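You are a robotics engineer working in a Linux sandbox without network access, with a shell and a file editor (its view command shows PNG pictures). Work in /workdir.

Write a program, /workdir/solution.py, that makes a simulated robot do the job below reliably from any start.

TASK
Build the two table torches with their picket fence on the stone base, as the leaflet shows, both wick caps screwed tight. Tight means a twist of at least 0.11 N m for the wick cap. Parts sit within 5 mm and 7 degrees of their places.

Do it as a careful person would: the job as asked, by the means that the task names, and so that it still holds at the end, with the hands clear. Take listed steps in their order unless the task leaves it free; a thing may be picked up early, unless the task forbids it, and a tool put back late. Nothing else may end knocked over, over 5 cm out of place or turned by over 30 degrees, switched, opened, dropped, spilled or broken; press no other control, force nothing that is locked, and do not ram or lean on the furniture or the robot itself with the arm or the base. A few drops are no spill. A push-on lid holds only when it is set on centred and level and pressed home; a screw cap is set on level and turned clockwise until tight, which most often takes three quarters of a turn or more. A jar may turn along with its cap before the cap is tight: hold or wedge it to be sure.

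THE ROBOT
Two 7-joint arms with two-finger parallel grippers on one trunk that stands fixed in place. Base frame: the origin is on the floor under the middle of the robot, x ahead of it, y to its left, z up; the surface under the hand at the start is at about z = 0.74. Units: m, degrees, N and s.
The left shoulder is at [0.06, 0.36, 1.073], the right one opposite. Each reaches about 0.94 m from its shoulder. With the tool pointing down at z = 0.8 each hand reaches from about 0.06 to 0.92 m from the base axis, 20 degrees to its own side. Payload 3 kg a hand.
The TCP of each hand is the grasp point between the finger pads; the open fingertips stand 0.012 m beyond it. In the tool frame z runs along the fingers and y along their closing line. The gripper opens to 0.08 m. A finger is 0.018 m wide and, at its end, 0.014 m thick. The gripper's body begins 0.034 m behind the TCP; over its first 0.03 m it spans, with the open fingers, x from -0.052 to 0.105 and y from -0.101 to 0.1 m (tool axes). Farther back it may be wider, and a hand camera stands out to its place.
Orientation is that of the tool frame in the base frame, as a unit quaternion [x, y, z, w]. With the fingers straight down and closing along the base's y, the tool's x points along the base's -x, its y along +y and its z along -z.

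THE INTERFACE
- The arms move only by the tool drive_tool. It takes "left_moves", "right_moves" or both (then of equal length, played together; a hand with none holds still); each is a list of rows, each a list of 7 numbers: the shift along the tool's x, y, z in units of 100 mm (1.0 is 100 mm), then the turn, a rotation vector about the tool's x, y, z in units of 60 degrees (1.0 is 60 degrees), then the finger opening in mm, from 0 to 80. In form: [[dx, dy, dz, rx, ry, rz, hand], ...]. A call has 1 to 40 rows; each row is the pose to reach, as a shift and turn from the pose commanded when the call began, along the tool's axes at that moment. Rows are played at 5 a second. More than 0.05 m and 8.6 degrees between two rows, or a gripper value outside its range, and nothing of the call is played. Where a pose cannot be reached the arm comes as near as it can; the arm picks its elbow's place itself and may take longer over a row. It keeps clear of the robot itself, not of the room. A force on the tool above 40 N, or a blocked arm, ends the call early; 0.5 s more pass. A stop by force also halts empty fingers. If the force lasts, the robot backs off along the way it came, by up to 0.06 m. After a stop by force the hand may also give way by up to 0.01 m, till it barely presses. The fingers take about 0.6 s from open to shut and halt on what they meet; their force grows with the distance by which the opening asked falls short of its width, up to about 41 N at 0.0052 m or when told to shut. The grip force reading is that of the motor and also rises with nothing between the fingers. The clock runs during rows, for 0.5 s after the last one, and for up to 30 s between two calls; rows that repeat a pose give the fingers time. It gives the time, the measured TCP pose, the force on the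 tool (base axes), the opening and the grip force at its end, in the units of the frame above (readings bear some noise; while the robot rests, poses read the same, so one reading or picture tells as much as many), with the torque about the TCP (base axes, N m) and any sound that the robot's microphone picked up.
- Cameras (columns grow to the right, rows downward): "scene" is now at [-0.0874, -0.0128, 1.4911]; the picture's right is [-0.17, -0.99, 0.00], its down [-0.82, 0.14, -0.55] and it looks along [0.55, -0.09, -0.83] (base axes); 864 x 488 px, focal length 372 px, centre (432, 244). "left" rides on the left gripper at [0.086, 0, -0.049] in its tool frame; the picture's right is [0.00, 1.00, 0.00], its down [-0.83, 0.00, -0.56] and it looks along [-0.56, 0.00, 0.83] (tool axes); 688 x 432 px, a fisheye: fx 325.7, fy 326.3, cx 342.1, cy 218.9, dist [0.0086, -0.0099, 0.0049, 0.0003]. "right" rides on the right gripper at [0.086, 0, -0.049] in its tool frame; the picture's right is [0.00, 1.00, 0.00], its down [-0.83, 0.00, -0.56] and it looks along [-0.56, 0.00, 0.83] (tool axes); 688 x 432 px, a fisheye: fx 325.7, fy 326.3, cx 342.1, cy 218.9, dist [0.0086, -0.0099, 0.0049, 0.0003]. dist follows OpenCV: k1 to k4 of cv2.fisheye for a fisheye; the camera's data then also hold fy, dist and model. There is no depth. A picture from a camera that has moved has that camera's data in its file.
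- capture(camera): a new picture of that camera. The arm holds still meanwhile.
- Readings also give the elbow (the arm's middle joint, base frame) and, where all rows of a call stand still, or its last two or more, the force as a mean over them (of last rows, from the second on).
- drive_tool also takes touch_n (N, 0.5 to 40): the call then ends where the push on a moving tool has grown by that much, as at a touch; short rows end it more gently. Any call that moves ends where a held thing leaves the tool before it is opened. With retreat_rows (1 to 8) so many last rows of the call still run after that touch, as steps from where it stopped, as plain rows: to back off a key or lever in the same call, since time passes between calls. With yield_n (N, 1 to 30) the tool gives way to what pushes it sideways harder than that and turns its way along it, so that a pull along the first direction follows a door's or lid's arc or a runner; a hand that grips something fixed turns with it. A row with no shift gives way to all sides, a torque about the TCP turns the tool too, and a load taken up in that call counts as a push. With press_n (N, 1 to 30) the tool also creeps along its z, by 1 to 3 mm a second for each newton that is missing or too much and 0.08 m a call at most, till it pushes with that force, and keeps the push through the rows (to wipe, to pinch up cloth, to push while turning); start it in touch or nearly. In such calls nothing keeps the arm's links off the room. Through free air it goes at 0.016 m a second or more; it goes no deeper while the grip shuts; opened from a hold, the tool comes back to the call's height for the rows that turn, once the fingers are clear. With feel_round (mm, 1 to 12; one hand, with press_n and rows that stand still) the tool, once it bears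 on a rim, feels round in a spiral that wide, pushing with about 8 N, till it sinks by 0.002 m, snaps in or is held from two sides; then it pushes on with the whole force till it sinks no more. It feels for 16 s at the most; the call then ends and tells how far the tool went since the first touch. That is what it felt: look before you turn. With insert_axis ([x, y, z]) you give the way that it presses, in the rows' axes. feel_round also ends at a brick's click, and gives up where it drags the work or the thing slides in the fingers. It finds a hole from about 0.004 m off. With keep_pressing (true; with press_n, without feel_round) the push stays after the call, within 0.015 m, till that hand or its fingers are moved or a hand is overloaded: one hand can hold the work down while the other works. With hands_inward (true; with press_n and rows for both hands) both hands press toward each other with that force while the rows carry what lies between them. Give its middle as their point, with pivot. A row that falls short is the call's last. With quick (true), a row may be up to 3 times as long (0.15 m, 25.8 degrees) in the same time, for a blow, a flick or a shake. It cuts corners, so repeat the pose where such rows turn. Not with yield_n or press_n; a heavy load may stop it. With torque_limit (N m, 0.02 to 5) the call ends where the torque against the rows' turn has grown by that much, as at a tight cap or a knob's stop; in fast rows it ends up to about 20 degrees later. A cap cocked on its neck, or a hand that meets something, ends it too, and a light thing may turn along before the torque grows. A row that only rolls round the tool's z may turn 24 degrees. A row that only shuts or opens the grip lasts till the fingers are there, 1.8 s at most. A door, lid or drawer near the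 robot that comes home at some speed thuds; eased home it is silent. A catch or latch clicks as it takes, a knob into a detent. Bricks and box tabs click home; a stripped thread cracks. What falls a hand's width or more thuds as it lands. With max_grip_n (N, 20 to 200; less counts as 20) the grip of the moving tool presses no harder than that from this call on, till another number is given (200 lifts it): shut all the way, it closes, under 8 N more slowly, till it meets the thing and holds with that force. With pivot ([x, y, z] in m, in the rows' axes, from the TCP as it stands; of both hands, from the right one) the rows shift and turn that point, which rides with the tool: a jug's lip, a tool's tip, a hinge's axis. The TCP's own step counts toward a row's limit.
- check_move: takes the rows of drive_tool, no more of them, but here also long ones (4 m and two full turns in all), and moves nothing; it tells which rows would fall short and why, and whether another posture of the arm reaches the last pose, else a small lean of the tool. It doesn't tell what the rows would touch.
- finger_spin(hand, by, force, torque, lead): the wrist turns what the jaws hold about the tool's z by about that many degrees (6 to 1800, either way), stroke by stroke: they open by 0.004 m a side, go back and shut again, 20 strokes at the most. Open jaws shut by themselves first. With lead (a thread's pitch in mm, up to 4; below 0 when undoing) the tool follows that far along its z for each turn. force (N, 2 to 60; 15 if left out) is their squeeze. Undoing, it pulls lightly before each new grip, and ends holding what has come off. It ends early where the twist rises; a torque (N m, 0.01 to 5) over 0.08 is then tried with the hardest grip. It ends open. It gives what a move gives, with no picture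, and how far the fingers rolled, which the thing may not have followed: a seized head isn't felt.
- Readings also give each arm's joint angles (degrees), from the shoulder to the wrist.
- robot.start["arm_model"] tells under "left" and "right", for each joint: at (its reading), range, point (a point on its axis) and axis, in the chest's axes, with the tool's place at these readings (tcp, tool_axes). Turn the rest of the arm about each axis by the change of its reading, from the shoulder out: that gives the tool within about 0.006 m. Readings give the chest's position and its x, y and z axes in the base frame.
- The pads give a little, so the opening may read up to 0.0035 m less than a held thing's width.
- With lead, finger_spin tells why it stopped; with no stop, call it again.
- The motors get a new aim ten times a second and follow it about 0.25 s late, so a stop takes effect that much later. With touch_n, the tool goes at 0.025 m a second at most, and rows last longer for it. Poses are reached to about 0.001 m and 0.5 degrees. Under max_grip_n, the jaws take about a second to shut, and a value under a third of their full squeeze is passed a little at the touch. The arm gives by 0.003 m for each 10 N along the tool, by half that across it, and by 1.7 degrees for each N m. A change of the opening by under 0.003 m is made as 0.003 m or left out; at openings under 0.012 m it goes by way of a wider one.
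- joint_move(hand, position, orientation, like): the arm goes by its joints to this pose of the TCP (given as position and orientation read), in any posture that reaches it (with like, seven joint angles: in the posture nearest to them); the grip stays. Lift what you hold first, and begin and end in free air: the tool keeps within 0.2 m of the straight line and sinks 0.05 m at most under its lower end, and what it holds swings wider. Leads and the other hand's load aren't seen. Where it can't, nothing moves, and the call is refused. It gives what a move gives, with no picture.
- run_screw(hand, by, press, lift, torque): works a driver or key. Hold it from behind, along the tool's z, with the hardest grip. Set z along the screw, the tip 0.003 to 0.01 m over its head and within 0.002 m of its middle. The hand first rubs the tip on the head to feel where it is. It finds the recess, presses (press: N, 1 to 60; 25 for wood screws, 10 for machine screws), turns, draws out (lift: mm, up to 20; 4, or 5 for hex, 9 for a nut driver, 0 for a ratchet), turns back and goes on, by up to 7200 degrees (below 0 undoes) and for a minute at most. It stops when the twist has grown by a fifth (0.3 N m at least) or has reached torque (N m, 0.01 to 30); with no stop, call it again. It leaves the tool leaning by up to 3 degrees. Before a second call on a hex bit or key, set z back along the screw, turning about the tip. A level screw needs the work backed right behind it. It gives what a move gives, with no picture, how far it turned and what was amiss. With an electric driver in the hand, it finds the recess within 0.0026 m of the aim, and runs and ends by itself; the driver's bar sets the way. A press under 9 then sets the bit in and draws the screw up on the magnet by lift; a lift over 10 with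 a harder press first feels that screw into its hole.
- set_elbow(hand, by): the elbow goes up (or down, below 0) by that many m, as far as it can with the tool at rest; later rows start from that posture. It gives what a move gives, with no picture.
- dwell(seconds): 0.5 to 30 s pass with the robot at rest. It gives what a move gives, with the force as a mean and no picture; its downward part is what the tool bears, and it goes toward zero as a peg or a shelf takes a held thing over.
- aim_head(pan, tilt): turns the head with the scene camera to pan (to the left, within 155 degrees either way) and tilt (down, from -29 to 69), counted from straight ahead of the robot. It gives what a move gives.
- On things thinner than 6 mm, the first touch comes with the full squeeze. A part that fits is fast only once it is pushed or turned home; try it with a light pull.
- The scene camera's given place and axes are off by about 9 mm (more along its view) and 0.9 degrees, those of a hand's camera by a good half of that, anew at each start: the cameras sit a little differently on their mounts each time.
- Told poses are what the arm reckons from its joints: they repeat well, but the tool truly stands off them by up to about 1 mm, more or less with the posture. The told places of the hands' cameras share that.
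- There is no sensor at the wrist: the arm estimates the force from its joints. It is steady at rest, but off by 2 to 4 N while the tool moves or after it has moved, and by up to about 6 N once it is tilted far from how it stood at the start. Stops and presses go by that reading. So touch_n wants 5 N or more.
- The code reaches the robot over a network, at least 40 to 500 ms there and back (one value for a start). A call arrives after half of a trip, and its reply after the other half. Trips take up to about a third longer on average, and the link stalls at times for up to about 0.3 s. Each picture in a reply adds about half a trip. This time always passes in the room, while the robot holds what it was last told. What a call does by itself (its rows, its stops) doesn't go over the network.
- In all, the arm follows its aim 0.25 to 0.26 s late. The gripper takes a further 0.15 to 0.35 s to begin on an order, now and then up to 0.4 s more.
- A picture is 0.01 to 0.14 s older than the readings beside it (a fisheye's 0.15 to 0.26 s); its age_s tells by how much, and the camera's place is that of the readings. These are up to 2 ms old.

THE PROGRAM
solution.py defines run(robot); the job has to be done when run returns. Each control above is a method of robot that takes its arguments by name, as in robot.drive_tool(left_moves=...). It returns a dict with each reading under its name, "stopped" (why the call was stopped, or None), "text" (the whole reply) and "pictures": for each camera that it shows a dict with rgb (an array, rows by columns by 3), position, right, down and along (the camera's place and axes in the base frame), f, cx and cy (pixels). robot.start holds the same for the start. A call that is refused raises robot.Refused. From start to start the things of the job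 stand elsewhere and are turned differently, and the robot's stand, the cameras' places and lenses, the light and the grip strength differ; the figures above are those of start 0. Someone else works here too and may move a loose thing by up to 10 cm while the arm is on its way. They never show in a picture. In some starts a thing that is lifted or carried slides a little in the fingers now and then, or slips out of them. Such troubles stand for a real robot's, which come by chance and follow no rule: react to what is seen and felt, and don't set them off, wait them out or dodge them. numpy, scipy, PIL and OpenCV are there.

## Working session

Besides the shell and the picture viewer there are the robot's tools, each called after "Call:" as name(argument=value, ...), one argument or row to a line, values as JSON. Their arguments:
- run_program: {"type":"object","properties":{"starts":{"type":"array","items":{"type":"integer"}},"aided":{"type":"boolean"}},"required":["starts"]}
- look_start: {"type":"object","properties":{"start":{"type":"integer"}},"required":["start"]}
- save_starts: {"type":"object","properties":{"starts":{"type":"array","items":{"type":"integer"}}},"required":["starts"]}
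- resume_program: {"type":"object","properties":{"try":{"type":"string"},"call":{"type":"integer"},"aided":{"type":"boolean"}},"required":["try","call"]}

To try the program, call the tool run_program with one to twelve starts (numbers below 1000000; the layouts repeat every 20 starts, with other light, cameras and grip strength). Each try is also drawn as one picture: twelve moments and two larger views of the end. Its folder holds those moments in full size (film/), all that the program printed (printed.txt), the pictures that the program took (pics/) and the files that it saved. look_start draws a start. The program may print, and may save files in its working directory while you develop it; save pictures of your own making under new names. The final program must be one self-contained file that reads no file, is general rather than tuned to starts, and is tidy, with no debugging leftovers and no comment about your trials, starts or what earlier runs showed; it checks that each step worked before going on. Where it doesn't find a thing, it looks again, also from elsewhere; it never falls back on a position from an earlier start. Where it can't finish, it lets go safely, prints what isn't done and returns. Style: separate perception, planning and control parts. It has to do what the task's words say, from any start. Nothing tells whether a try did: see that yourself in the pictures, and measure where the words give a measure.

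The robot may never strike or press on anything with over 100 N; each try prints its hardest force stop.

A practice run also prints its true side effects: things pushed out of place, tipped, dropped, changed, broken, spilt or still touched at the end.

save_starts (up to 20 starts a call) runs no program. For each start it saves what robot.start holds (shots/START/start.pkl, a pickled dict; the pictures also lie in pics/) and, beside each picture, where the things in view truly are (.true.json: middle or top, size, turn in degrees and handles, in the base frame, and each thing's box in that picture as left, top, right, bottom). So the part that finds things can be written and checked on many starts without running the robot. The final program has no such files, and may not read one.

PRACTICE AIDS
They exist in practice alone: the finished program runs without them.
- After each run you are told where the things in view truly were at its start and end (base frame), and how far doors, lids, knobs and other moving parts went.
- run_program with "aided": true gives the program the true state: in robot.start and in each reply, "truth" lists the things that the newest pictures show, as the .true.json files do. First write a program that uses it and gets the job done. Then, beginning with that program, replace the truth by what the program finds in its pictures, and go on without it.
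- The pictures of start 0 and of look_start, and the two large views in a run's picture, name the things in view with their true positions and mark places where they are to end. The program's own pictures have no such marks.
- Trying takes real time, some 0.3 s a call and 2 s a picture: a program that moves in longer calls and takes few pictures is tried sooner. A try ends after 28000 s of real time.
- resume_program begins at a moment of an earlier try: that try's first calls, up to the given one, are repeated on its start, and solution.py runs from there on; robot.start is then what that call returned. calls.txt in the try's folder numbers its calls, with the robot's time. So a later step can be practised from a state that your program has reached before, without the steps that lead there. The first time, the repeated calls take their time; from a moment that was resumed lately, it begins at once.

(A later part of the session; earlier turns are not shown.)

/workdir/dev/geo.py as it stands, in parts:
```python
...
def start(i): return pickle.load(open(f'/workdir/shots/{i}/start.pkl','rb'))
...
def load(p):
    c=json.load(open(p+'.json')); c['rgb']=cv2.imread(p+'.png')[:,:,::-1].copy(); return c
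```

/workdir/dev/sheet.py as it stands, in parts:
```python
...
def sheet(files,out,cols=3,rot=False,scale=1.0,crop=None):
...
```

```bash
cd /workdir; cat dev/t_col.py dev/geo.py dev/sheet.py; ls runs runs/013_start0 runs/013_start0/pics shots/0 shots/0/pics; cat runs/013_start0/truth.json | head -c 2500; python3 -c "
import pickle;s=pickle.load(open('shots/0/start.pkl','rb'));print(s['arm_model']); print(s.keys())"
```

```text
from lib import *
SH['holder']=Shape('x',[block((-.03,.03),(-.06,.06),(0,.03))])
D={}; rng=np.random.default_rng(0)
for r in RUNS:
    T,Vs=calibrated(r)
    for v in Vs['left']+Vs['right']:
        L=np.log(cv2.GaussianBlur(v.rgb.astype(np.float32),(0,0),1.0)+6); g=(L[...,1]-L[...,0]>.12)&(L[...,1]-L[...,2]>.06); m=np.median(L[g],axis=0); L=L-m
        D.setdefault('wb',[]).append(m)
        al=[(SH[n],true_frame(n,t),n) for n in SH for t in T[n]]
        for sh,F,n in al:
            p=rng.uniform(sh.corners.min(0),sh.corners.max(0),(1500,3)); p=apply(F,p[sh.distance(p)<-.0015][:60]); px=v.project(p); ok=v.shows(px)&(px[:,1]<310)
            for s2,F2,_ in al:
                if F2 is not F: B=np.linalg.inv(F2); ok&=~s2.hides(apply(B,v.eye),apply(B,p),-.002)
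            if ok.any(): D.setdefault(n,[]).append(sample(L,px[ok][None])[0])
        c=np.array(T['stone'][0]['centre']); p=np.c_[rng.uniform(-.18,.1,200)+c[0],rng.uniform(-.5,.25,200)+c[1],np.full(200,TABLE)]; px=v.project(p); ok=v.shows(px)&(px[:,1]<310)
        for s2,F2,_ in al: B=np.linalg.inv(F2); ok&=~s2.hides(apply(B,v.eye),apply(B,p),-.004)
        D.setdefault('table',[]).append(sample(L,px[ok][None])[0])
w=np.array(D.pop('wb')); print('wb',np.percentile(np.c_[w[:,1]-w[:,0],w[:,1]-w[:,2],w[:,1]],[0,50,100],axis=0))
for n,x in D.items():
    x=np.concatenate(x); f=np.c_[x[:,0]-x[:,1]-.28,x[:,1]-x[:,2]+.21,x[:,1]]
    print('%9s'%n,len(f),' | '.join(' '.join('%5.2f'%a for a in np.percentile(f[:,k],[3,15,50,85,97])) for k in range(3)))
import numpy as np, json, pickle, cv2
np.set_printoptions(precision=4, suppress=True, linewidth=200)
def axes(c): return np.array([c['right'],c['down'],c['along']],float)
def rays(c,uv):
    uv=np.atleast_2d(np.array(uv,float))
    x=(uv[:,0]-c['cx'])/c['f']; y=(uv[:,1]-c['cy'])/c.get('fy',c['f'])
    if 'dist' in c:
        r=np.hypot(x,y)+1e-12; t=r.copy(); k=c['dist']
        for _ in range(5): t=r/(1+k[0]*t**2+k[1]*t**4+k[2]*t**6+k[3]*t**8)
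        d=np.c_[x/r*np.sin(t),y/r*np.sin(t),np.cos(t)]
    else:
        d=np.c_[x,y,np.ones_like(x)]; d/=np.linalg.norm(d,axis=1)[:,None]
    return d@axes(c)
def proj(c,P):
    q=(np.atleast_2d(P)-np.array(c['position']))@axes(c).T
    if 'dist' in c:
        r=np.hypot(q[:,0],q[:,1])+1e-12; t=np.arctan2(r,q[:,2]); k=c['dist']
        s=t*(1+k[0]*t**2+k[1]*t**4+k[2]*t**6+k[3]*t**8)/r
    else: s=1/q[:,2]
    return np.c_[c['cx']+c['f']*q[:,0]*s,c['cy']+c.get('fy',c['f'])*q[:,1]*s]
def onz(c,uv,z):
    d=rays(c,uv); p=np.array(c['position']); return p+d*((z-p[2])/d[:,2])[:,None]
def tri(os_,ds):
    A=sum(np.eye(3)-np.outer(d,d) for d in ds); b=sum((np.eye(3)-np.outer(d,d))@o for o,d in zip(os_,ds))
    x=np.linalg.solve(A,b); return x,[np.linalg.norm(np.cross(x-o,d)) for o,d in zip(os_,ds)]
def start(i): return pickle.load(open(f'/workdir/shots/{i}/start.pkl','rb'))
def truth(i):
    th={}
    for c in ('scene','left','right'):
        for t in json.load(open(f'/workdir/shots/{i}/pics/000_{c}.true.json'))['things']: th[(t['name'],tuple(t['centre']))]=t
    return list(th.values())
def stone(i): return np.array([t for t in truth(i) if 'stone' in t['name']][0]['centre'])*[1,1,0]
def load(p):
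    c=json.load(open(p+'.json')); c['rgb']=cv2.imread(p+'.png')[:,:,::-1].copy(); return c
import sys,cv2,numpy as np,glob,os
def sheet(files,out,cols=3,rot=False,scale=1.0,crop=None):
    ims=[]
    for f in files:
        im=cv2.imread(f) if isinstance(f,str) else f.copy()
        if crop: im=im[crop[1]:crop[3],crop[0]:crop[2]]
        if rot: im=im[::-1,::-1].copy()
        if scale!=1: im=cv2.resize(im,None,fx=scale,fy=scale,interpolation=cv2.INTER_CUBIC if scale>1 else cv2.INTER_AREA)
        im=im.copy()
        if isinstance(f,str): cv2.putText(im,os.path.basename(f)[:-4],(5,15),0,.5,(0,255,255),1)
        ims.append(im)
    H=max(i.shape[0] for i in ims);W=max(i.shape[1] for i in ims)
    ims=[cv2.copyMakeBorder(i,0,H-i.shape[0],0,W-i.shape[1],0) for i in ims]
    while len(ims)%cols: ims.append(ims[0]*0)
    cv2.imwrite(out,np.vstack([np.hstack(ims[k:k+cols]) for k in range(0,len(ims),cols)]))
runs:
002_start18
003_start0
004_start0
005_start3
006_start3
007_start3
008_start10
009_start10
010_start10
011_start10
012_start10
013_start0
013_start11
013_start17
013_start18
013_start4
013_start5
013_start7
013_start9

runs/013_start0:
calls.txt
film
film.png
log.txt
pics
printed.txt
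solution.py
truth.json

runs/013_start0/pics:
000_left.json
000_left.png
000_right.json
000_right.png
000_scene.json
000_scene.png
003_scene.json
003_scene.png
004_right.json
004_right.png
006_right.json
006_right.png
008_right.json
008_right.png
011_right.json
011_right.png
014_right.json
014_right.png
016_left.json
016_left.png
019_left.json
019_left.png
021_left.json
021_left.png
024_left.json
024_left.png
026_left.json
026_left.png

shots/0:
pics
start.pkl

shots/0/pics:
000_left.json
000_left.png
000_left.true.json
000_right.json
000_right.png
000_right.true.json
000_scene.json
000_scene.png
000_scene.true.json
[{"name": "small picket fence", "centre": [0.316, 0.067, 0.779], "size": [0.19, 0.043, 0.078], "yaw": -76.0, "tilt": 0, "foot_top_z": [0.74, 0.818]}, {"name": "bamboo cane", "centre": [0.398, 0.288, 0.816], "size": [0.02, 0.02, 0.14], "yaw": -88.0, "tilt": 0, "foot_top_z": [0.746, 0.886]}, {"name": "torch basket", "centre": [0.321, 0.275, 0.784], "size": [0.053, 0.053, 0.088], "yaw": -9.0, "tilt": 0, "foot_top_z": [0.74, 0.828]}, {"name": "torch canister", "centre": [0.552, -0.244, 0.773], "size": [0.042, 0.042, 0.065], "yaw": -41.0, "tilt": 0, "foot_top_z": [0.74, 0.805]}, {"name": "bamboo cane", "centre": [0.401, 0.224, 0.816], "size": [0.02, 0.02, 0.14], "yaw": -88.0, "tilt": 0, "foot_top_z": [0.746, 0.886]}, {"name": "torch basket", "centre": [0.541, 0.221, 0.784], "size": [0.053, 0.053, 0.088], "yaw": 168.0, "tilt": 0, "foot_top_z": [0.74, 0.828]}, {"name": "torch canister", "centre": [0.376, -0.29, 0.773], "size": [0.042, 0.042, 0.065], "yaw": 103.0, "tilt": 0, "foot_top_z": [0.74, 0.805]}, {"name": "wick cap", "centre": [0.359, -0.41, 0.756], "size": [0.032, 0.032, 0.033], "yaw": 6.0, "tilt": 0, "foot_top_z": [0.74, 0.773]}, {"name": "wick cap", "centre":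 [0.492, -0.394, 0.756], "size": [0.032, 0.032, 0.033], "yaw": 177.0, "tilt": 0, "foot_top_z": [0.74, 0.773]}, {"name": "cane holder", "centre": [0.399, 0.256, 0.755], "size": [0.12, 0.06, 0.03], "yaw": -88.0, "tilt": 0, "foot_top_z": [0.74, 0.77]}, {"name": "pink rugby ball", "centre": [0.6, 0.36, 0.796], "size": [0.176, 0.104, 0.104], "yaw": -87.0, "tilt": 0, "foot_top_z": [0.744, 0.848]}, {"name": "leaflet", "centre": [0.729, -0.26, 0.873], "size": [0.42, 0.193, 0.265], "yaw": -87.0, "tilt": 0, "foot_top_z": [0.74, 1.005]}, {"name": "torch base stone", "centre": [0.45, -0.02, 0.758], "size": [0.24, 0.11, 0.036], "yaw": -90.0, "tilt": 0, "foot_top_z": [0.74, 0.776]}]{'left': {'at': [16.27, -17.25, 8.46, 143.54, 3.11, 53.63, 22.54], 'range': [[-164.0, 164.0], [-99.0, 99.0], [-164.0, 164.0], [6.0, 174.0], [-164.0, 164.0], [-33.0, 179.0], [-209.0, 119.0]], 'point': [[0.06, 0.36, 0.0], [0.06, 0.36, 0.0], [-0.0299, 0.3862, 0.3018], [0.0415, 0.3528, 0.326], [0.3704, 0.2116, 0.1642], [0.3704, 0.2116, 0.1642], [0.4516, 0.178, 0.0571]], 'axis': [[0.0, 0.0, -1.0], [0.2802, 0.96, 0.0], [0.2846, -0.0831, -0.955], [0.412, 0.9102, 0.0436], [-0.7433, 0.308, 0.5939], [0.3828, 0.9238, 0.0], [0.0011, -0.0004, 1.0]], 'slides': [False, False, False, False, False, False, False], 'tcp': [0.4514, 0.1781, -0.0429], 'tool_axes': [[-1.0, -0.0006, 0.0011], [-0.0006, 1.0, 0.0004], [-0.0011, 0.0004, -1.0]]}, 'right': {'at': [7.0, 9.75, 4.83, 115.88, -0.92, 54.44, 12.31], 'range': [[-164.0, 164.0], [-99.0, 99.0], [-164.0, 164.0], [6.0, 174.0], [-164.0, 164.0], [-33.0, 179.0], [-209.0, 119.0]], 'point': [[0.06, -0.36, 0.0], [0.06, -0.36, 0.0], [0.1131, -0.3535, 0.3114], [0.1927, -0.3367, 0.2975], [0.5449, -0.2611, 0.141], [0.5449, -0.2611, 0.141], [0.6308, -0.2423, 0.034]], 'axis': [[0.0, 0.0, 1.0],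 [-0.1218, 0.9926, 0.0], [0.1681, 0.0206, 0.9855], [-0.2038, 0.9789, 0.0143], [0.7943, 0.1738, -0.5821], [-0.213, 0.9771, 0.0012], [-0.0009, 0.001, -1.0]], 'slides': [False, False, False, False, False, False, False], 'tcp': [0.6307, -0.2422, -0.066], 'tool_axes': [[-1.0, 0.0002, 0.0009], [0.0002, 1.0, 0.001], [-0.0009, 0.001, -1.0]]}}
dict_keys(['stopped', 'text', 'clock', 'left_position', 'left_orientation', 'left_wrist_force', 'left_wrist_torque', 'left_width', 'left_gripper_force', 'left_joint angles', 'left_elbow', 'right_position', 'right_orientation', 'right_wrist_force', 'right_wrist_torque', 'right_width', 'right_gripper_force', 'right_joint angles', 'right_elbow', 'chest position', 'chest axes', 'head pan, tilt', 'pictures', 'arm_model'])
```

View /workdir/start0/pics/000_scene.png

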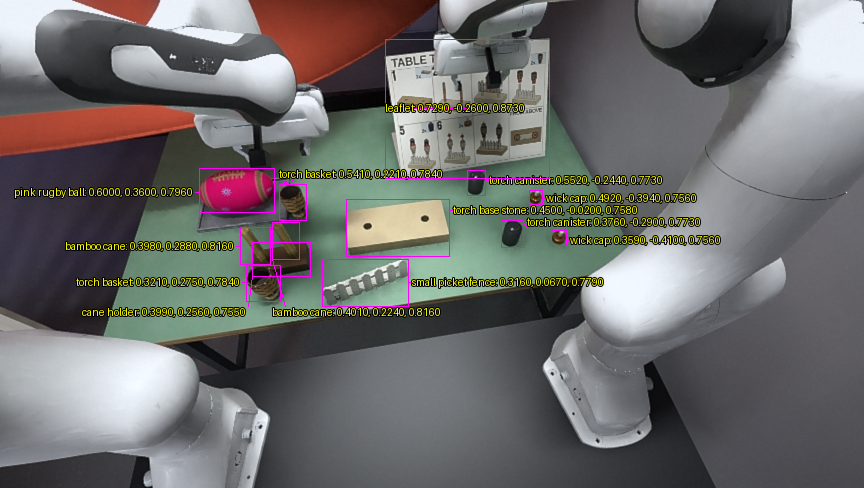

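```bash
cd /workdir; python3 -c "
import sys; sys.path.insert(0,'dev')
from sheet import *
sheet([f'shots/{i}/pics/000_scene.png' for i in range(20)],'view/a.png',cols=4,crop=(60,20,700,380),scale=0.75)
sheet(sorted(glob.glob('runs/013_start7/pics/0*_[lr]*.png'))[2:],'view/b.png',cols=4,rot=True,scale=0.7)
"
```

```text
(no output)
```

View /workdir/view/a.png

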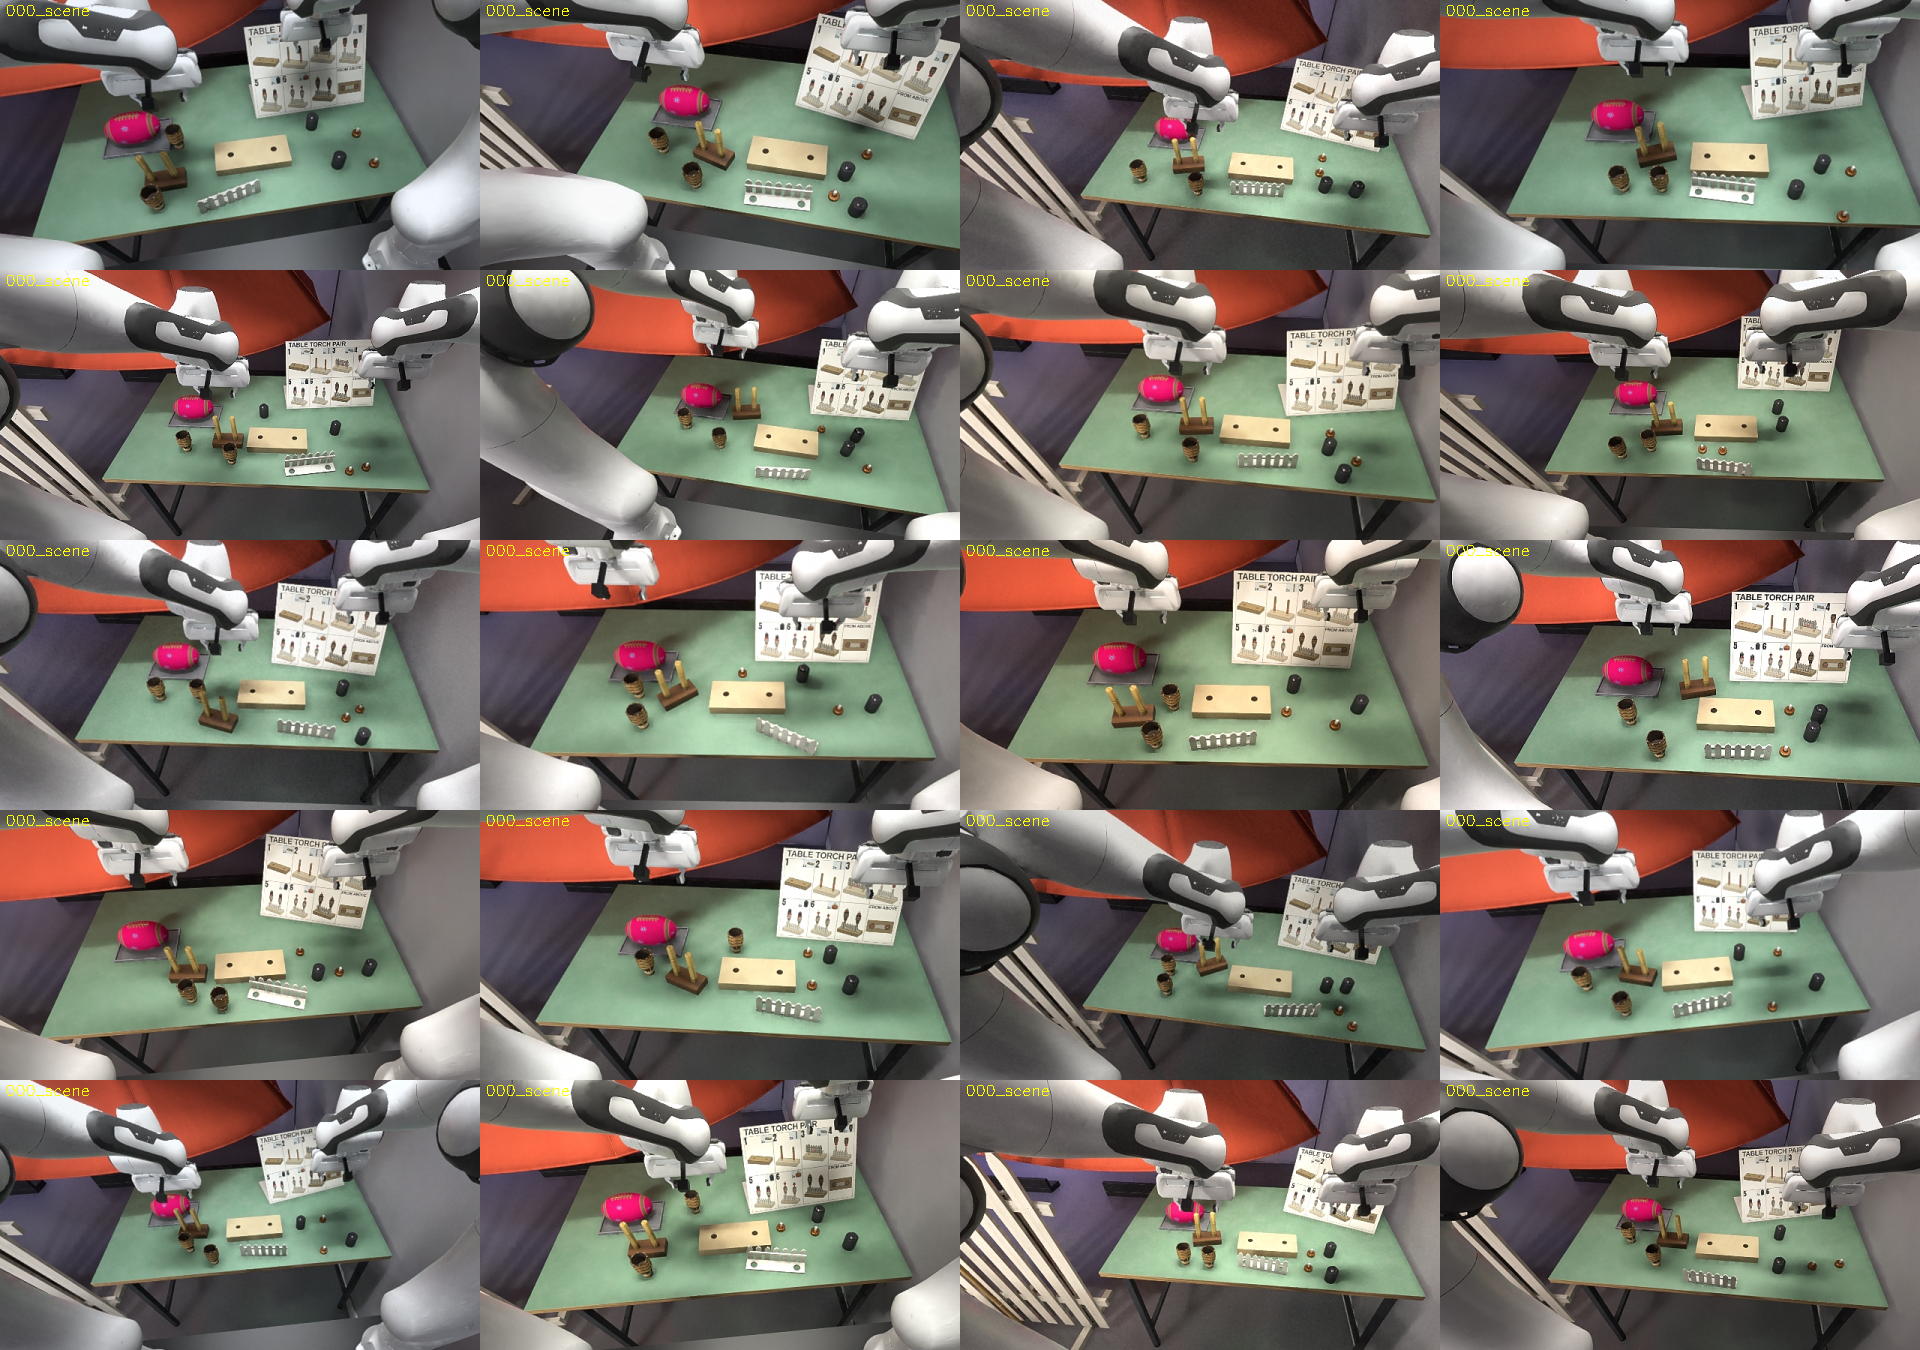

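View /workdir/view/b.png

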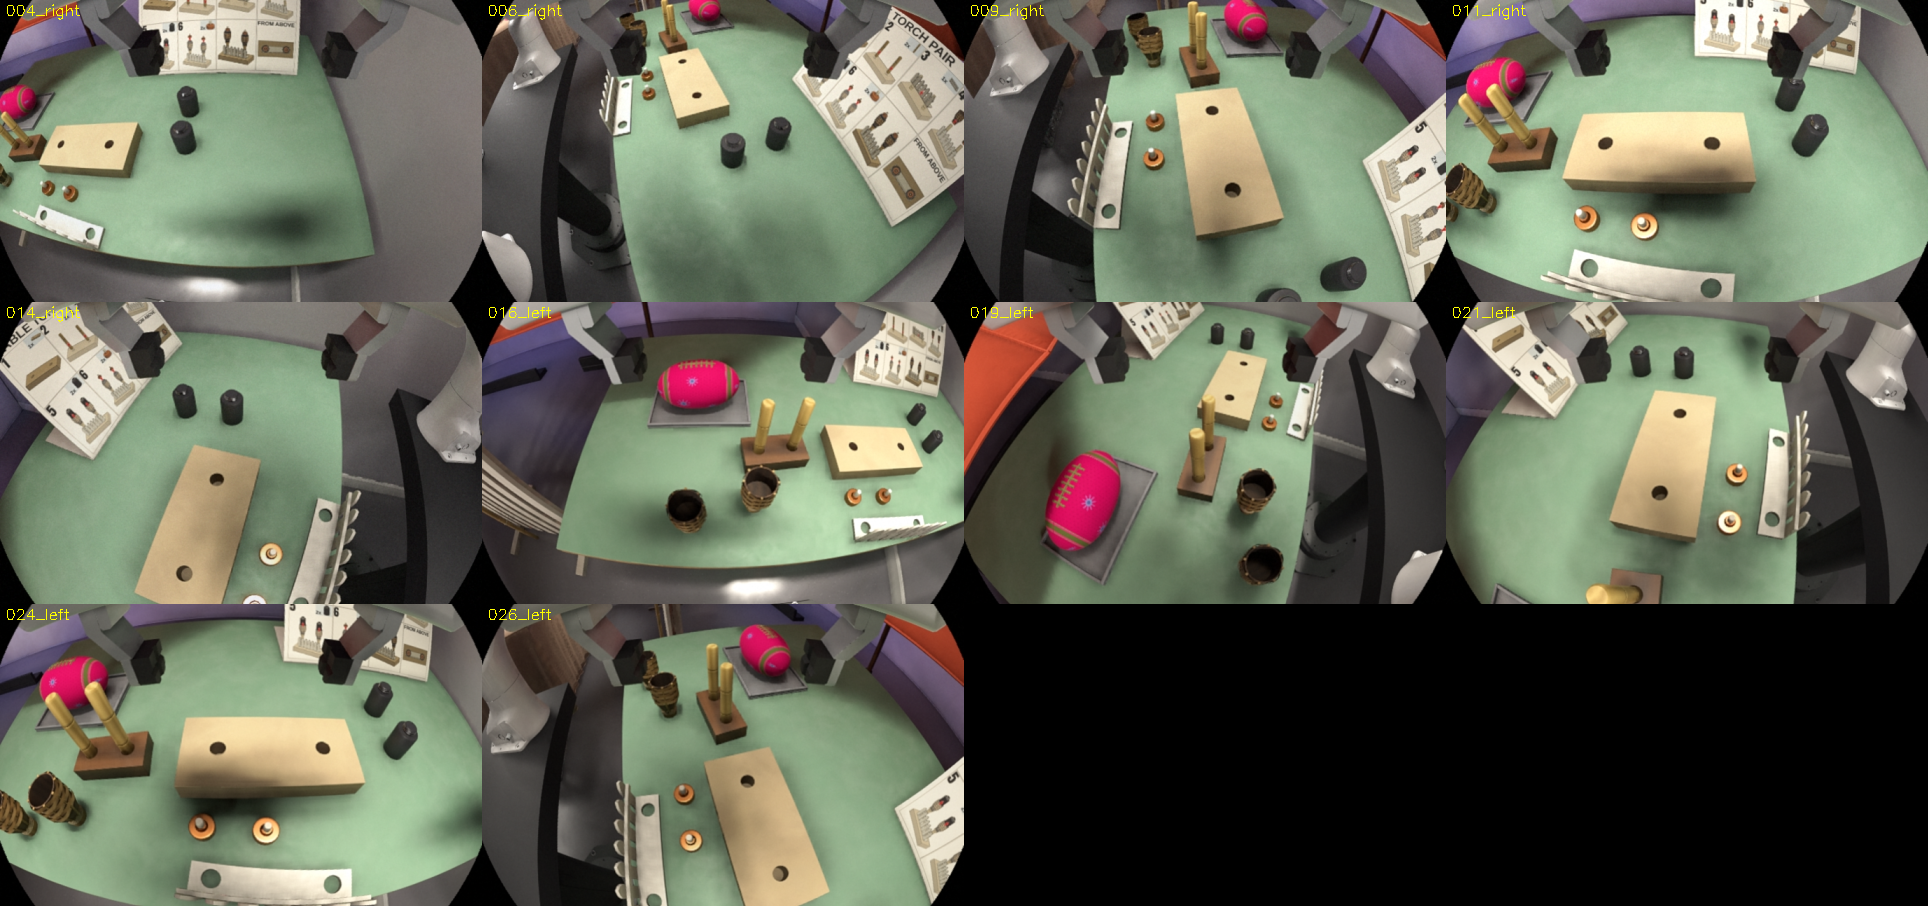

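```bash
cd /workdir; sed -n '/^def run/,$p' runs/012_start10/solution.py; cut -c1-260 runs/012_start10/log.txt | head -120
```

```text
def run(robot):
    b = Bot(robot); L='left'; Rr='right'; b.open[L]=0; b.open[Rr]=48
    def tt(h,cam):
        b.snap(cam)
        log('  T',[(t['name'].split()[-1],t['centre'],t['yaw'],t['tilt']) for t in b.things('wick')+b.things('canister')+b.things('basket') if np.hypot(t['centre'][0]-h[0],t['centre'][1]-h[1])<0.02])
    def curve(h,o,xy,n,step):
        b.grip(h,0,3); 
        for k in range(n):
            r=b.note(robot.drive_tool(**{h+'_moves':[[0,0,0,0,0,step/60,0]]*3})); p,R=b.pose(h)
            log('   step',k,'yaw %.1f'%np.degrees(np.arctan2(-R[1,0],-R[0,0])),'Tz',r[h+'_wrist_torque'][2],'oT',r[o+'_wrist_torque'][2],'F',r[h+'_wrist_force'],r['stopped'],[l for l in r['text'].split('\n') if 'sound' in l or 'crack' in l])
            if k%4==3: tt(xy,h)
        b.grip(h,48,3); log('  oT',b.last[o+'_wrist_torque']); tt(xy,h)
    h=np.array([0.5005,0.0995]); g=np.array([0.5,-0.04])
    log(str(robot.check_move(right_moves=[[0,0,-0.5,0,0,0,48],[-5,0,-0.5,0,0,0,48]])))
    curve(Rr,L,h,12,3)
    p,R=b.pose(Rr); b.move(Rr,p+[0,0,0.06]); b.move(Rr,[0.45,-0.16,1.05],Rz(90)@DOWN,opening=50,tag='J')
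    b.grip(L,60,2); p,R=b.pose(L); b.move(L,p+[0,0.06,0],tag='J'); b.move(L,[0.47,0.22,1.0],Rz(-90)@Ry(-45)@DOWN,tag='J'); b.move(L,[0.42,0.26,1.05],Rz(-90)@DOWN,tag='J'); b.move(L,[0.42,0.26,1.05],Rz(-45)@DOWN,tag='J')
    tt(h,'scene')
    c=np.array(b.near('wick',np.array([0.472,-0.141]))['centre'])
    b.move(Rr,[c[0],c[1],1.05]); b.move(Rr,[c[0],c[1],0.82],tag='J'); b.snap(Rr); b.move(Rr,[c[0],c[1],0.76],step=0.01); b.grip(Rr,0,2); b.snap(Rr); b.move(Rr,[c[0],c[1],1.03]); b.snap(Rr)
    t=b.near('wick',c); log(t); off=np.array(t['centre'])-b.pose(Rr)[0]
    k=np.array(b.near('canister',g)['centre']); log(k,off)
    b.move(Rr,[k[0],k[1]-0.05,1.03],Rz(45)@DOWN); b.snap(Rr)
    for e in (0.004,0.003,0.002,0.001,0):
        b.move(Rr,[k[0]+e,k[1],1.012]); b.move(Rr,[k[0]+e,k[1],1.003]); b.move(Rr,[k[0]+e,k[1],0.988],step=0.0015,touch_n=5,tag='touch%.3f'%e); tt(g,Rr)
        if b.pose(Rr)[0][2]<0.9945: break
        b.move(Rr,b.pose(Rr)[0]+[0,0,0.01])
    b.grip(Rr,50,2); tt(g,Rr); b.move(Rr,b.pose(Rr)[0]+[0,0,0.05]); tt(g,Rr)
    b.move(Rr,[0.47,-0.17,1.03],Rz(90)@DOWN,tag='J'); b.move(Rr,[0.49,-0.13,1.0],Rz(90)@Ry(-45)@DOWN,tag='J'); H=Rz(90)@Ry(-90)@DOWN
    b.move(Rr,[0.5,-0.11,0.9655],H,opening=56,tag='J'); b.snap(Rr); k=np.array(b.near('canister',g)['centre'])
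    b.move(Rr,[k[0],k[1]-0.003,0.9655],step=0.01,tag='J'); b.grip(Rr,0,2); tt(g,'scene')
    b.move(L,[k[0],k[1]+0.03,1.05],Rz(-45)@DOWN,opening=48,tag='J'); tt(g,L); b.move(L,[k[0],k[1],1.03],tag='J'); b.move(L,[k[0],k[1],0.993],step=0.01,tag='J')
    for by in (720,720,360):
        b.call(L,'finger_spin',hand=L,by=by,torque=0.15,lead=2.5,force=20); log('   R',b.last['right_wrist_torque'],b.last['right_wrist_force']); tt(g,L)
        if 'twist' in b.last['text']: break
    curve(L,Rr,g,8,3)
    b.move(L,b.pose(L)[0]+[0,0,0.06]); b.grip(Rr,60,2); b.move(Rr,b.pose(Rr)[0]+[0,-0.06,0]); tt(g,L); tt(h,'scene')
{'stopped': None, 'text': 'right hand would fall short: row 2 (row 2: the arm would meet the other arm; short by 0.393 m and 0.0 degrees; no clear posture reaches the last pose from here)', 'right hand would fall short': 'row 2 (row 2: the arm would meet the o
[394.1] grip r p=[0.5014 0.1003 0.9914] yaw=73.7 z=[-0.013  0.01 ] F=[1.2, 0.4, -1.4] Tz=0.02 w=0.0306 g=26.2
   step 0 yaw 71.4 Tz 0.24 oT -0.26 F [0.7, -0.6, -1.8] None []
   step 1 yaw 68.4 Tz 0.27 oT -0.27 F [1.9, -0.2, -0.9] None []
   step 2 yaw 65.3 Tz 0.29 oT -0.29 F [4.3, -0.2, -1.0] None []
   step 3 yaw 62.7 Tz 0.47 oT -0.47 F [3.1, 2.4, -0.3] None []
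  T [('cap', [0.5, 0.099, 0.983], -85.0, 1), ('canister', [0.501, 0.099, 0.944], 121.0, 1), ('basket', [0.5, 0.099, 0.91], 31.0, 1)]
   step 4 yaw 59.3 Tz 0.23 oT -0.31 F [3.1, 1.9, -2.6] None []
   step 5 yaw 56.2 Tz 0.16 oT -0.24 F [3.5, 2.9, -1.4] None []
   step 6 yaw 53.1 Tz 0.18 oT -0.25 F [4.7, 2.7, -1.7] None []
   step 7 yaw 50.2 Tz 0.1 oT -0.4 F [5.4, 2.4, -2.5] None []
  T [('cap', [0.5, 0.099, 0.983], -85.0, 1), ('canister', [0.5, 0.099, 0.944], 121.0, 1), ('basket', [0.5, 0.099, 0.91], 32.0, 1)]
   step 8 yaw 47.5 Tz 0.2 oT -0.5 F [5.2, 2.6, -1.8] None []
   step 9 yaw 44.2 Tz 0.03 oT -0.28 F [3.1, 0.2, -1.4] None []
   step 10 yaw 41.2 Tz -0.04 oT -0.01 F [3.4, 1.3, -1.5] None []
   step 11 yaw 38.3 Tz 0.11 oT -0.02 F [2.8, 0.7, -1.6] None []
  T [('cap', [0.501, 0.099, 0.983], -85.0, 1), ('canister', [0.501, 0.1, 0.944], 121.0, 1), ('basket', [0.5, 0.099, 0.91], 32.0, 1)]
[412.5] grip r p=[0.5015 0.1    0.9915] yaw=37.8 z=[-0.011  0.013] F=[2.0, -0.2, -2.3] Tz=-0.04 w=0.0481 g=0.1
  oT [0.31, -0.06, 0.01]
  T [('cap', [0.501, 0.099, 0.983], -85.0, 1), ('canister', [0.501, 0.1, 0.944], 121.0, 1), ('basket', [0.5, 0.1, 0.91], 32.0, 1)]
[414.0]  r p=[0.5011 0.1004 1.0512] yaw=37.8 z=[-0.011  0.013] F=[2.7, -0.4, -0.2] Tz=0.16 w=0.0481 g=0.1
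[416.1] J r p=[ 0.4507 -0.1608  1.0512] yaw=90.2 z=[-0.     0.003] F=[1.8, 1.7, -2.6] Tz=0.08 w=0.0511 g=0.1 j=[16, -18, 10, 141, 4, 57, -66] e=[ 0.04 -0.35  1.4 ]
[417.6] grip l p=[0.5006 0.1024 0.9655] yaw=135.1 z=[ 0.005 -1.   ] F=[-0.9, 2.8, 0.6] Tz=0.02 w=0.0597 g=0.0
[418.7] J l p=[0.4999 0.1624 0.9655] yaw=-180.0 z=[ 0.008 -1.   ] F=[-1.9, 2.0, -1.0] Tz=0.05 w=0.0597 g=0.2 j=[32, 18, -34, 140, 94, 99, -155] e=[0.22 0.31 1.35]
[420.7] J l p=[0.4712 0.2205 0.9995] yaw=-90.3 z=[ 0.002 -0.708] F=[-1.1, 1.9, 1.6] Tz=0.02 w=0.0597 g=0.1 j=[36, -15, -30, 149, 52, 51, -120] e=[0.08 0.4  1.4 ]
[422.7] J l p=[0.4196 0.2596 1.05  ] yaw=-90.0 z=[-0.001  0.004] F=[-2.0, 0.7, 0.0] Tz=-0.08 w=0.0597 g=0.0 j=[20, -30, -4, 151, -2, 58, -72] e=[-0.02  0.39  1.39]
[424.6] J l p=[0.4199 0.2603 1.0507] yaw=-44.7 z=[-0.003 -0.003] F=[-2.4, 1.7, -0.9] Tz=-0.16 w=0.0597 g=0.1 j=[11, -30, 4, 151, 2, 59, -31] e=[-0.02  0.37  1.39]
  T [('cap', [0.501, 0.101, 0.983], -85.0, 0), ('canister', [0.501, 0.101, 0.944], 121.0, 0), ('basket', [0.5, 0.1, 0.91], 32.0, 0)]
[426.1]  r p=[ 0.4722 -0.1409  1.0498] yaw=89.8 z=[-0.004 -0.001] F=[1.4, -2.1, -3.2] Tz=0.13 w=0.0511 g=0.1
[428.0] J r p=[ 0.4725 -0.1408  0.8203] yaw=90.0 z=[-0.001 -0.001] F=[1.3, 1.8, 0.4] Tz=0.21 w=0.0511 g=0.0 j=[17, 16, 10, 143, -7, 22, -57] e=[ 0.21 -0.3   1.35]
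[430.4]  r p=[ 0.4723 -0.1416  0.76  ] yaw=89.8 z=[-0.003  0.   ] F=[-0.1, 0.2, 0.0] Tz=0.18 w=0.0511 g=0.0
[432.0] grip r p=[ 0.4714 -0.1417  0.7597] yaw=89.8 z=[-0.003  0.   ] F=[1.5, 0.4, -0.3] Tz=0.16 w=0.0312 g=26.4
[434.4]  r p=[ 0.4717 -0.1408  1.0306] yaw=90.0 z=[ 0.    -0.003] F=[1.2, 0.3, -3.0] Tz=0.03 w=0.0312 g=26.0
{'name': 'wick cap', 'centre': [0.472, -0.14, 1.027], 'size': [0.032, 0.032, 0.033], 'yaw': 149.0, 'tilt': 0, 'foot_top_z': [1.01, 1.044]}
[ 0.499 -0.04   0.944] [ 0.0003  0.0008 -0.0036]
[437.3]  r p=[ 0.499  -0.0889  1.0302] yaw=45.3 z=[-0.     0.006] F=[1.9, -0.8, -2.1] Tz=0.09 w=0.0312 g=26.1
[438.7]  r p=[ 0.5031 -0.0402  1.0112] yaw=45.3 z=[-0.002 -0.001] F=[0.2, 1.7, -0.8] Tz=0.15 w=0.0312 g=26.1
[439.6]  r p=[ 0.5033 -0.0404  1.0027] yaw=45.2 z=[-0.003  0.001] F=[2.1, -0.2, -1.3] Tz=0.24 w=0.0312 g=25.9
[442.0] touch0.004 r p=[ 0.5035 -0.0394  0.9958] yaw=45.2 z=[-0.003  0.001] F=[1.5, -0.4, -0.1] Tz=0.22 w=0.0312 g=25.9
      ['stopped in row 8 (right hand): the force on the tool changed by as much as was asked']
  T [('cap', [0.504, -0.039, 0.992], 104.0, 0), ('canister', [0.499, -0.04, 0.943], -79.0, 0), ('basket', [0.5, -0.04, 0.91], 142.0, 0)]
[443.2]  r p=[ 0.5031 -0.0403  1.0058] yaw=45.2 z=[-0.003  0.001] F=[2.4, -1.4, -3.3] Tz=0.09 w=0.0312 g=25.5
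[444.1]  r p=[ 0.5022 -0.0401  1.0114] yaw=45.2 z=[-0.003  0.001] F=[2.1, -1.2, -3.3] Tz=0.09 w=0.0312 g=26.0
[445.0]  r p=[ 0.5023 -0.0404  1.0041] yaw=45.2 z=[-0.002 -0.001] F=[3.7, 1.1, -2.9] Tz=0.3 w=0.0312 g=26.0
[447.2] touch0.003 r p=[ 0.5022 -0.0396  0.996 ] yaw=45.2 z=[-0.003  0.001] F=[1.6, 0.4, -1.1] Tz=0.14 w=0.0312 g=26.0
      ['stopped in row 8 (right hand): the force on the tool changed by as much as was asked']
  T [('cap', [0.502, -0.039, 0.993], 104.0, 0), ('canister', [0.5, -0.04, 0.944], -79.0, 0), ('basket', [0.5, -0.04, 0.91], 142.0, 0)]
[448.4]  r p=[ 0.5017 -0.0397  1.0055] yaw=45.2 z=[-0.003  0.001] F=[2.9, 0.5, -2.3] Tz=0.07 w=0.0312 g=26.7
[449.3]  r p=[ 0.5014 -0.0396  1.0124] yaw=45.2 z=[-0.003  0.001] F=[2.1, 0.7, -2.9] Tz=0.07 w=0.0312 g=26.0
[450.2]  r p=[ 0.5011 -0.0403  1.0029] yaw=45.2 z=[-0.003  0.001] F=[1.9, 0.5, 0.0] Tz=0.28 w=0.0312 g=26.3
[453.1] touch0.002 r p=[ 0.5017 -0.0396  0.9935] yaw=45.2 z=[-0.003  0.001] F=[1.7, 0.0, -0.9] Tz=0.05 w=0.0312 g=26.2
      ['stopped in row 10 (right hand): the force on the tool changed by as much as was asked']
  T [('cap', [0.502, -0.04, 0.99], 104.0, 0), ('canister', [0.501, -0.04, 0.943], -79.0, 0), ('basket', [0.5, -0.04, 0.91], 142.0, 0)]
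[454.9] grip r p=[ 0.5005 -0.0398  0.9935] yaw=45.2 z=[-0.003  0.001] F=[2.2, 0.0, -2.0] Tz=0.04 w=0.0502 g=0.0
  T [('cap', [0.501, -0.04, 0.99], 104.0, 0), ('canister', [0.501, -0.04, 0.944], -79.0, 0), ('basket', [0.5, -0.04, 0.91], 142.0, 0)]
[456.3]  r p=[ 0.5007 -0.0403  1.0432] yaw=45.2 z=[-0.003  0.001] F=[2.5, -0.2, -2.9] Tz=0.17 w=0.0502 g=0.0
  T [('cap', [0.501, -0.04, 0.99], 104.0, 0), ('canister', [0.501, -0.04, 0.944], -79.0, 0), ('basket', [0.5, -0.04, 0.91], 142.0, 0)]
[458.5] J r p=[ 0.4699 -0.1706  1.0296] yaw=90.0 z=[0.003 0.   ] F=[1.9, -1.2, -2.4] Tz=0.21 w=0.0502 g=0.0 j=[13, -14, 12, 140, 3, 53, -68] e=[ 0.06 -0.34  1.4 ]
[460.6] J r p=[ 0.4903 -0.1293  1.0003] yaw=89.7 z=[-0.003  0.707] F=[1.1, -2.6, -1.6] Tz=-0.02 w=0.0502 g=0.0 j=[21, -7, -4, 143, 63, 48, -118] e=[ 0.1  -0.35  1.4 ]
[462.7] J r p=[ 0.5    -0.1101  0.9654] yaw=-180.0 z=[0. 1.] F=[0.6, -3.1, -3.4] Tz=-0.1 w=0.056 g=0.1 j=[14, 16, -8, 139, 97, 89, -154] e=[ 0.22 -0.33  1.35]
[465.3] J r p=[ 0.5007 -0.0433  0.9653] yaw=0.1 z=[-0.002  1.   ] F=[-2.6, -5.9, -3.8] Tz=-0.48 w=0.056 g=0.0 j=[19, 17, -3, 136, 104, 84, -154] e=[ 0.22 -0.31  1.35]
[467.4] grip r p=[ 0.5008 -0.043   0.9654] yaw=-180.0 z=[0. 1.] F=[-2.5, -5.7, -4.0] Tz=-0.47 w=0.0409 g=25.8
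  T [('cap', [0.501, -0.04, 0.99], 104.0, 0), ('canister', [0.501, -0.04, 0.944], -79.0, 0), ('basket', [0.5, -0.04, 0.91], 142.0, 0)]
[470.0] J l p=[ 0.5003 -0.0108  1.0508] yaw=-44.9 z=[-0.003  0.003] F=[-1.2, 0.6, 0.0] Tz=-0.06 w=0.0477 g=0.0 j=[20, 6, 20, 114, -2, 60, -3] e=[0.16 0.29 1.38]
  T [('cap', [0.501, -0.04, 0.99], 104.0, 0), ('canister', [0.501, -0.04, 0.944], -79.0, 0), ('basket', [0.5, -0.04, 0.91], 142.0, 0)]
[471.2] J l p=[ 0.5016 -0.0394  1.0301] yaw=-44.9 z=[-0.001  0.003] F=[-1.2, 0.7, 2.7] Tz=-0.05 w=0.0477 g=0.1 j=[22, 11, 21, 111, -5, 59, 0] e=[0.18 0.28 1.37]
[472.8] J l p=[ 0.5011 -0.0405  0.9928] yaw=-44.9 z=[-0.002  0.001] F=[-1.1, 0.3, 2.5] Tz=0.03 w=0.0477 g=0.2 j=[23, 14, 21, 114, -6, 54, 1] e=[0.19 0.28 1.36]
[515.9] finger_spin l p=[ 0.5003 -0.0396  0.9874] yaw=134.8 z=[-0.007 -0.006] F=[-2.2, 0.9, 0.3] Tz=-0.07 w=0.0483 g=0.0
      ['fingers rolled: 720.0', 'strokes: 5']
   R [-0.06, -0.43, -0.46] [-1.8, -3.3, -1.7]
  T [('cap', [0.501, -0.04, 0.985], 104.0, 0), ('canister', [0.501, -0.04, 0.944], -79.0, 0), ('basket', [0.5, -0.04, 0.91], 143.0, 0)]
[553.6] finger_spin l p=[ 0.5    -0.0387  0.9861] yaw=-163.4 z=[-0.012 -0.004] F=[-3.0, 0.5, 0.2] Tz=-0.11 w=0.0477 g=0.1
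      ['fingers rolled: 352.0', 'strokes: 4', 'stopped: the twist at the wrist rose to the torque asked for']
   R [0.26, -0.34, -0.12] [0.4, -5.8, -3.3]
  T [('cap', [0.5, -0.04, 0.983], 109.0, 0), ('canister', [0.501, -0.04, 0.944], -79.0, 0), ('basket', [0.5, -0.041, 0.91], 141.0, 0)]
[555.6] grip l p=[ 0.5001 -0.0387  0.9863] yaw=-163.6 z=[-0.011 -0.006] F=[-1.2, -1.8, -1.0] Tz=-0.07 w=0.031 g=26.5
   step 0 yaw -166.0 Tz 0.1 oT -0.35 F [-2.0, 0.4, 1.4] None []
   step 1 yaw -169.1 Tz 0.25 oT -0.33 F [-0.3, -0.2, 0.1] None []
   step 2 yaw -171.9 Tz 0.21 oT -0.44 F [-1.1, 0.2, 0.7] None []
   step 3 yaw -175.1 Tz 0.28 oT -0.43 F [-1.4, 0.9, 0.4] None []
  T [('cap', [0.5, -0.039, 0.983], 103.0, 1), ('canister', [0.5, -0.04, 0.944], -79.0, 1), ('basket', [0.5, -0.04, 0.91], 141.0, 0)]
   step 4 yaw -177.7 Tz 0.34 oT -0.46 F [-2.2, -1.5, 0.3] None []
   step 5 yaw 179.3 Tz 0.41 oT -0.57 F [-1.2, -0.8, 1.9] None []
   step 6 yaw 176.4 Tz 0.31 oT -0.56 F [-2.3, 1.0, 1.6] None []
   step 7 yaw 173.3 Tz 0.34 oT -0.52 F [-2.3, 0.8, 1.0] None []
  T [('cap', [0.5, -0.039, 0.983], 103.0, 1), ('canister', [0.5, -0.04, 0.944], -79.0, 1), ('basket', [0.5, -0.04, 0.91], 141.0, 0)]
[568.2] grip l p=[ 0.5009 -0.0389  0.9865] yaw=173.0 z=[-0.01  -0.001] F=[-0.7, 1.9, 0.5] Tz=0.07 w=0.0475 g=0.0
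  oT [0.28, -0.34, -0.2]
  T [('cap', [0.5, -0.04, 0.983], 104.0, 0), ('canister', [0.5, -0.04, 0.944], -79.0, 0), ('basket', [0.5, -0.041, 0.91], 141.0, 0)]
[569.6]  l p=[ 0.4997 -0.0388  1.0465] yaw=172.8 z=[-0.01  -0.003] F=[-2.6, 0.7, 0.7] Tz=-0.03 w=0.0479 g=0.1
[571.1] grip r p=[ 0.5005 -0.0431  0.9657] yaw=-135.0 z=[-0.001  1.   ] F=[-0.4, -4.1, -2.8] Tz=-0.17 w=0.0599 g=0.0
[572.4]  r p=[ 0.5002 -0.1032  0.9655] yaw=-135.0 z=[-0.001  1.   ] F=[-1.8, -5.4, -3.1] Tz=-0.3 w=0.0599 g=0.1
  T [('cap', [0.5, -0.04, 0.983], 104.0, 0), ('canister', [0.5, -0.04, 0.944], -79.0, 0), ('basket', [0.5, -0.041, 0.91], 141.0, 0)]
  T [('cap', [0.501, 0.101, 0.983], -85.0, 0), ('canister', [0.501, 0.101, 0.944], 121.0, 0), ('basket', [0.5, 0.1, 0.91], 32.0, 0)]
```

```bash
cd /workdir; sed -n '/^def run/,$p' runs/011_start10/solution.py; cut -c1-300 runs/011_start10/log.txt | tail -50
```

```text
def run(robot):
    b = Bot(robot); L='left'; Rr='right'; b.open[L]=0
    h=np.array([0.5005,0.0995])
    def tt():
        b.snap(Rr)
        log('  T',[(t['name'].split()[-1],t['centre'],t['yaw'],t['tilt']) for t in b.things('wick')+b.things('canister') if np.hypot(t['centre'][0]-h[0],t['centre'][1]-h[1])<0.02])
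    for by,tq in ((90,0.15),(90,0.15),(180,0.15),(180,0.15),(60,0.15),(60,0.25)):
        b.call(Rr,'finger_spin',hand=Rr,by=by,torque=tq,lead=2.5,force=20); log('   L',b.last['left_wrist_torque'],b.last['left_wrist_force']); tt()
    log(b.last['text'])
[323.9] finger_spin r p=[0.5049 0.0926 0.992 ] yaw=-62.9 z=[-0.012  0.007] F=[0.3, -2.6, -3.4] Tz=0.13 w=0.031 g=17.6
      ['fingers rolled: 80.0', 'strokes: 4', 'stopped: the arm has no room for the strokes']
   L [0.19, 0.0, 0.17] [-2.1, 2.9, 1.2]
  T [('cap', [0.501, 0.099, 0.985], -163.0, 1), ('canister', [0.501, 0.1, 0.944], 122.0, 1)]
[345.8] finger_spin r p=[0.5048 0.0975 0.9932] yaw=-33.0 z=[-0.014  0.002] F=[0.5, -1.9, -1.4] Tz=-0.04 w=0.0477 g=0.0
      ['fingers rolled: 90.0', 'strokes: 2']
   L [0.27, -0.07, 0.05] [-0.8, 2.1, 2.8]
  T [('cap', [0.501, 0.098, 0.985], 102.0, 3), ('canister', [0.501, 0.1, 0.944], 122.0, 3)]
[370.8] finger_spin r p=[0.5017 0.0995 0.9918] yaw=-33.0 z=[-0.013 -0.   ] F=[0.9, -0.6, -0.2] Tz=0.02 w=0.0477 g=0.0
      ['fingers rolled: 180.0', 'strokes: 3']
   L [0.26, -0.09, 0.28] [-3.0, 3.8, -0.1]
  T [('cap', [0.501, 0.099, 0.983], -73.0, 1), ('canister', [0.501, 0.1, 0.944], 121.0, 1)]
[392.0] finger_spin r p=[0.5013 0.1002 0.9917] yaw=73.7 z=[-0.014  0.012] F=[0.9, 0.5, -1.4] Tz=0.02 w=0.0477 g=0.1
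      ['fingers rolled: 2.0', 'strokes: 2', 'stopped: the twist at the wrist rose to the torque asked for']
   L [0.56, 0.0, -0.16] [0.4, 4.3, 2.6]
  T [('cap', [0.501, 0.099, 0.983], -78.0, 1), ('canister', [0.501, 0.1, 0.944], 121.0, 1)]
[405.2] finger_spin r p=[0.5015 0.1002 0.9915] yaw=68.1 z=[-0.012  0.011] F=[1.5, -0.4, -1.5] Tz=0.28 w=0.0477 g=0.1
      ['fingers rolled: 2.0', 'strokes: 2', 'stopped: the twist at the wrist rose to the torque asked for']
   L [0.35, -0.08, -0.15] [0.9, 2.9, 1.2]
  T [('cap', [0.501, 0.099, 0.983], -85.0, 1), ('canister', [0.501, 0.1, 0.944], 121.0, 1)]
[423.9] finger_spin r p=[0.5016 0.0998 0.9918] yaw=31.6 z=[-0.008  0.008] F=[2.4, -0.2, -1.4] Tz=-0.07 w=0.0477 g=0.0
      ['fingers rolled: 60.0', 'strokes: 2']
   L [0.44, -0.25, -0.03] [-1.1, 3.6, 1.9]
  T [('cap', [0.501, 0.099, 0.983], -85.0, 1), ('canister', [0.501, 0.1, 0.944], 121.0, 1)]
clock: 423.9
left_position: [0.5005, 0.1025, 0.9654]
left_orientation: [0.499, 0.501, -0.498, 0.502]
left_wrist_force: [-1.1, 3.6, 1.9]
left_mean force: [-1.08, 3.35, 2.05]
left_wrist_torque: [0.44, -0.25, -0.03]
left_width: 0.0407
left_gripper_force: 26.0
left_joint angles: [37.4, 18.0, -30.8, 139.0, 101.4, 94.8, -153.7]
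left_elbow: [0.2169, 0.2929, 1.3509]
right_position: [0.5016, 0.0998, 0.9918]
right_orientation: [-0.272, 0.962, 0.005, -0.003]
right_wrist_force: [2.4, -0.2, -1.4]
right_mean force: [2.43, -0.16, -1.31]
right_wrist_torque: [-0.2, 0.43, -0.07]
right_width: 0.0477
right_gripper_force: 0.0
right_joint angles: [28.8, 20.7, 19.0, 103.8, -7.2, 56.7, 19.1]
right_elbow: [0.209, -0.2471, 1.341]
chest position: [-0.0001, -0.0, 1.073]
chest axes: [[1.0, 0.0, 0.0], [0.0, 1.0, 0.0], [0.0, 0.0, 1.0]]
head pan, tilt: [1.5, 53.2]
stops so far: 1, the hardest at 40 N
fingers rolled: 60.0
strokes: 2
```

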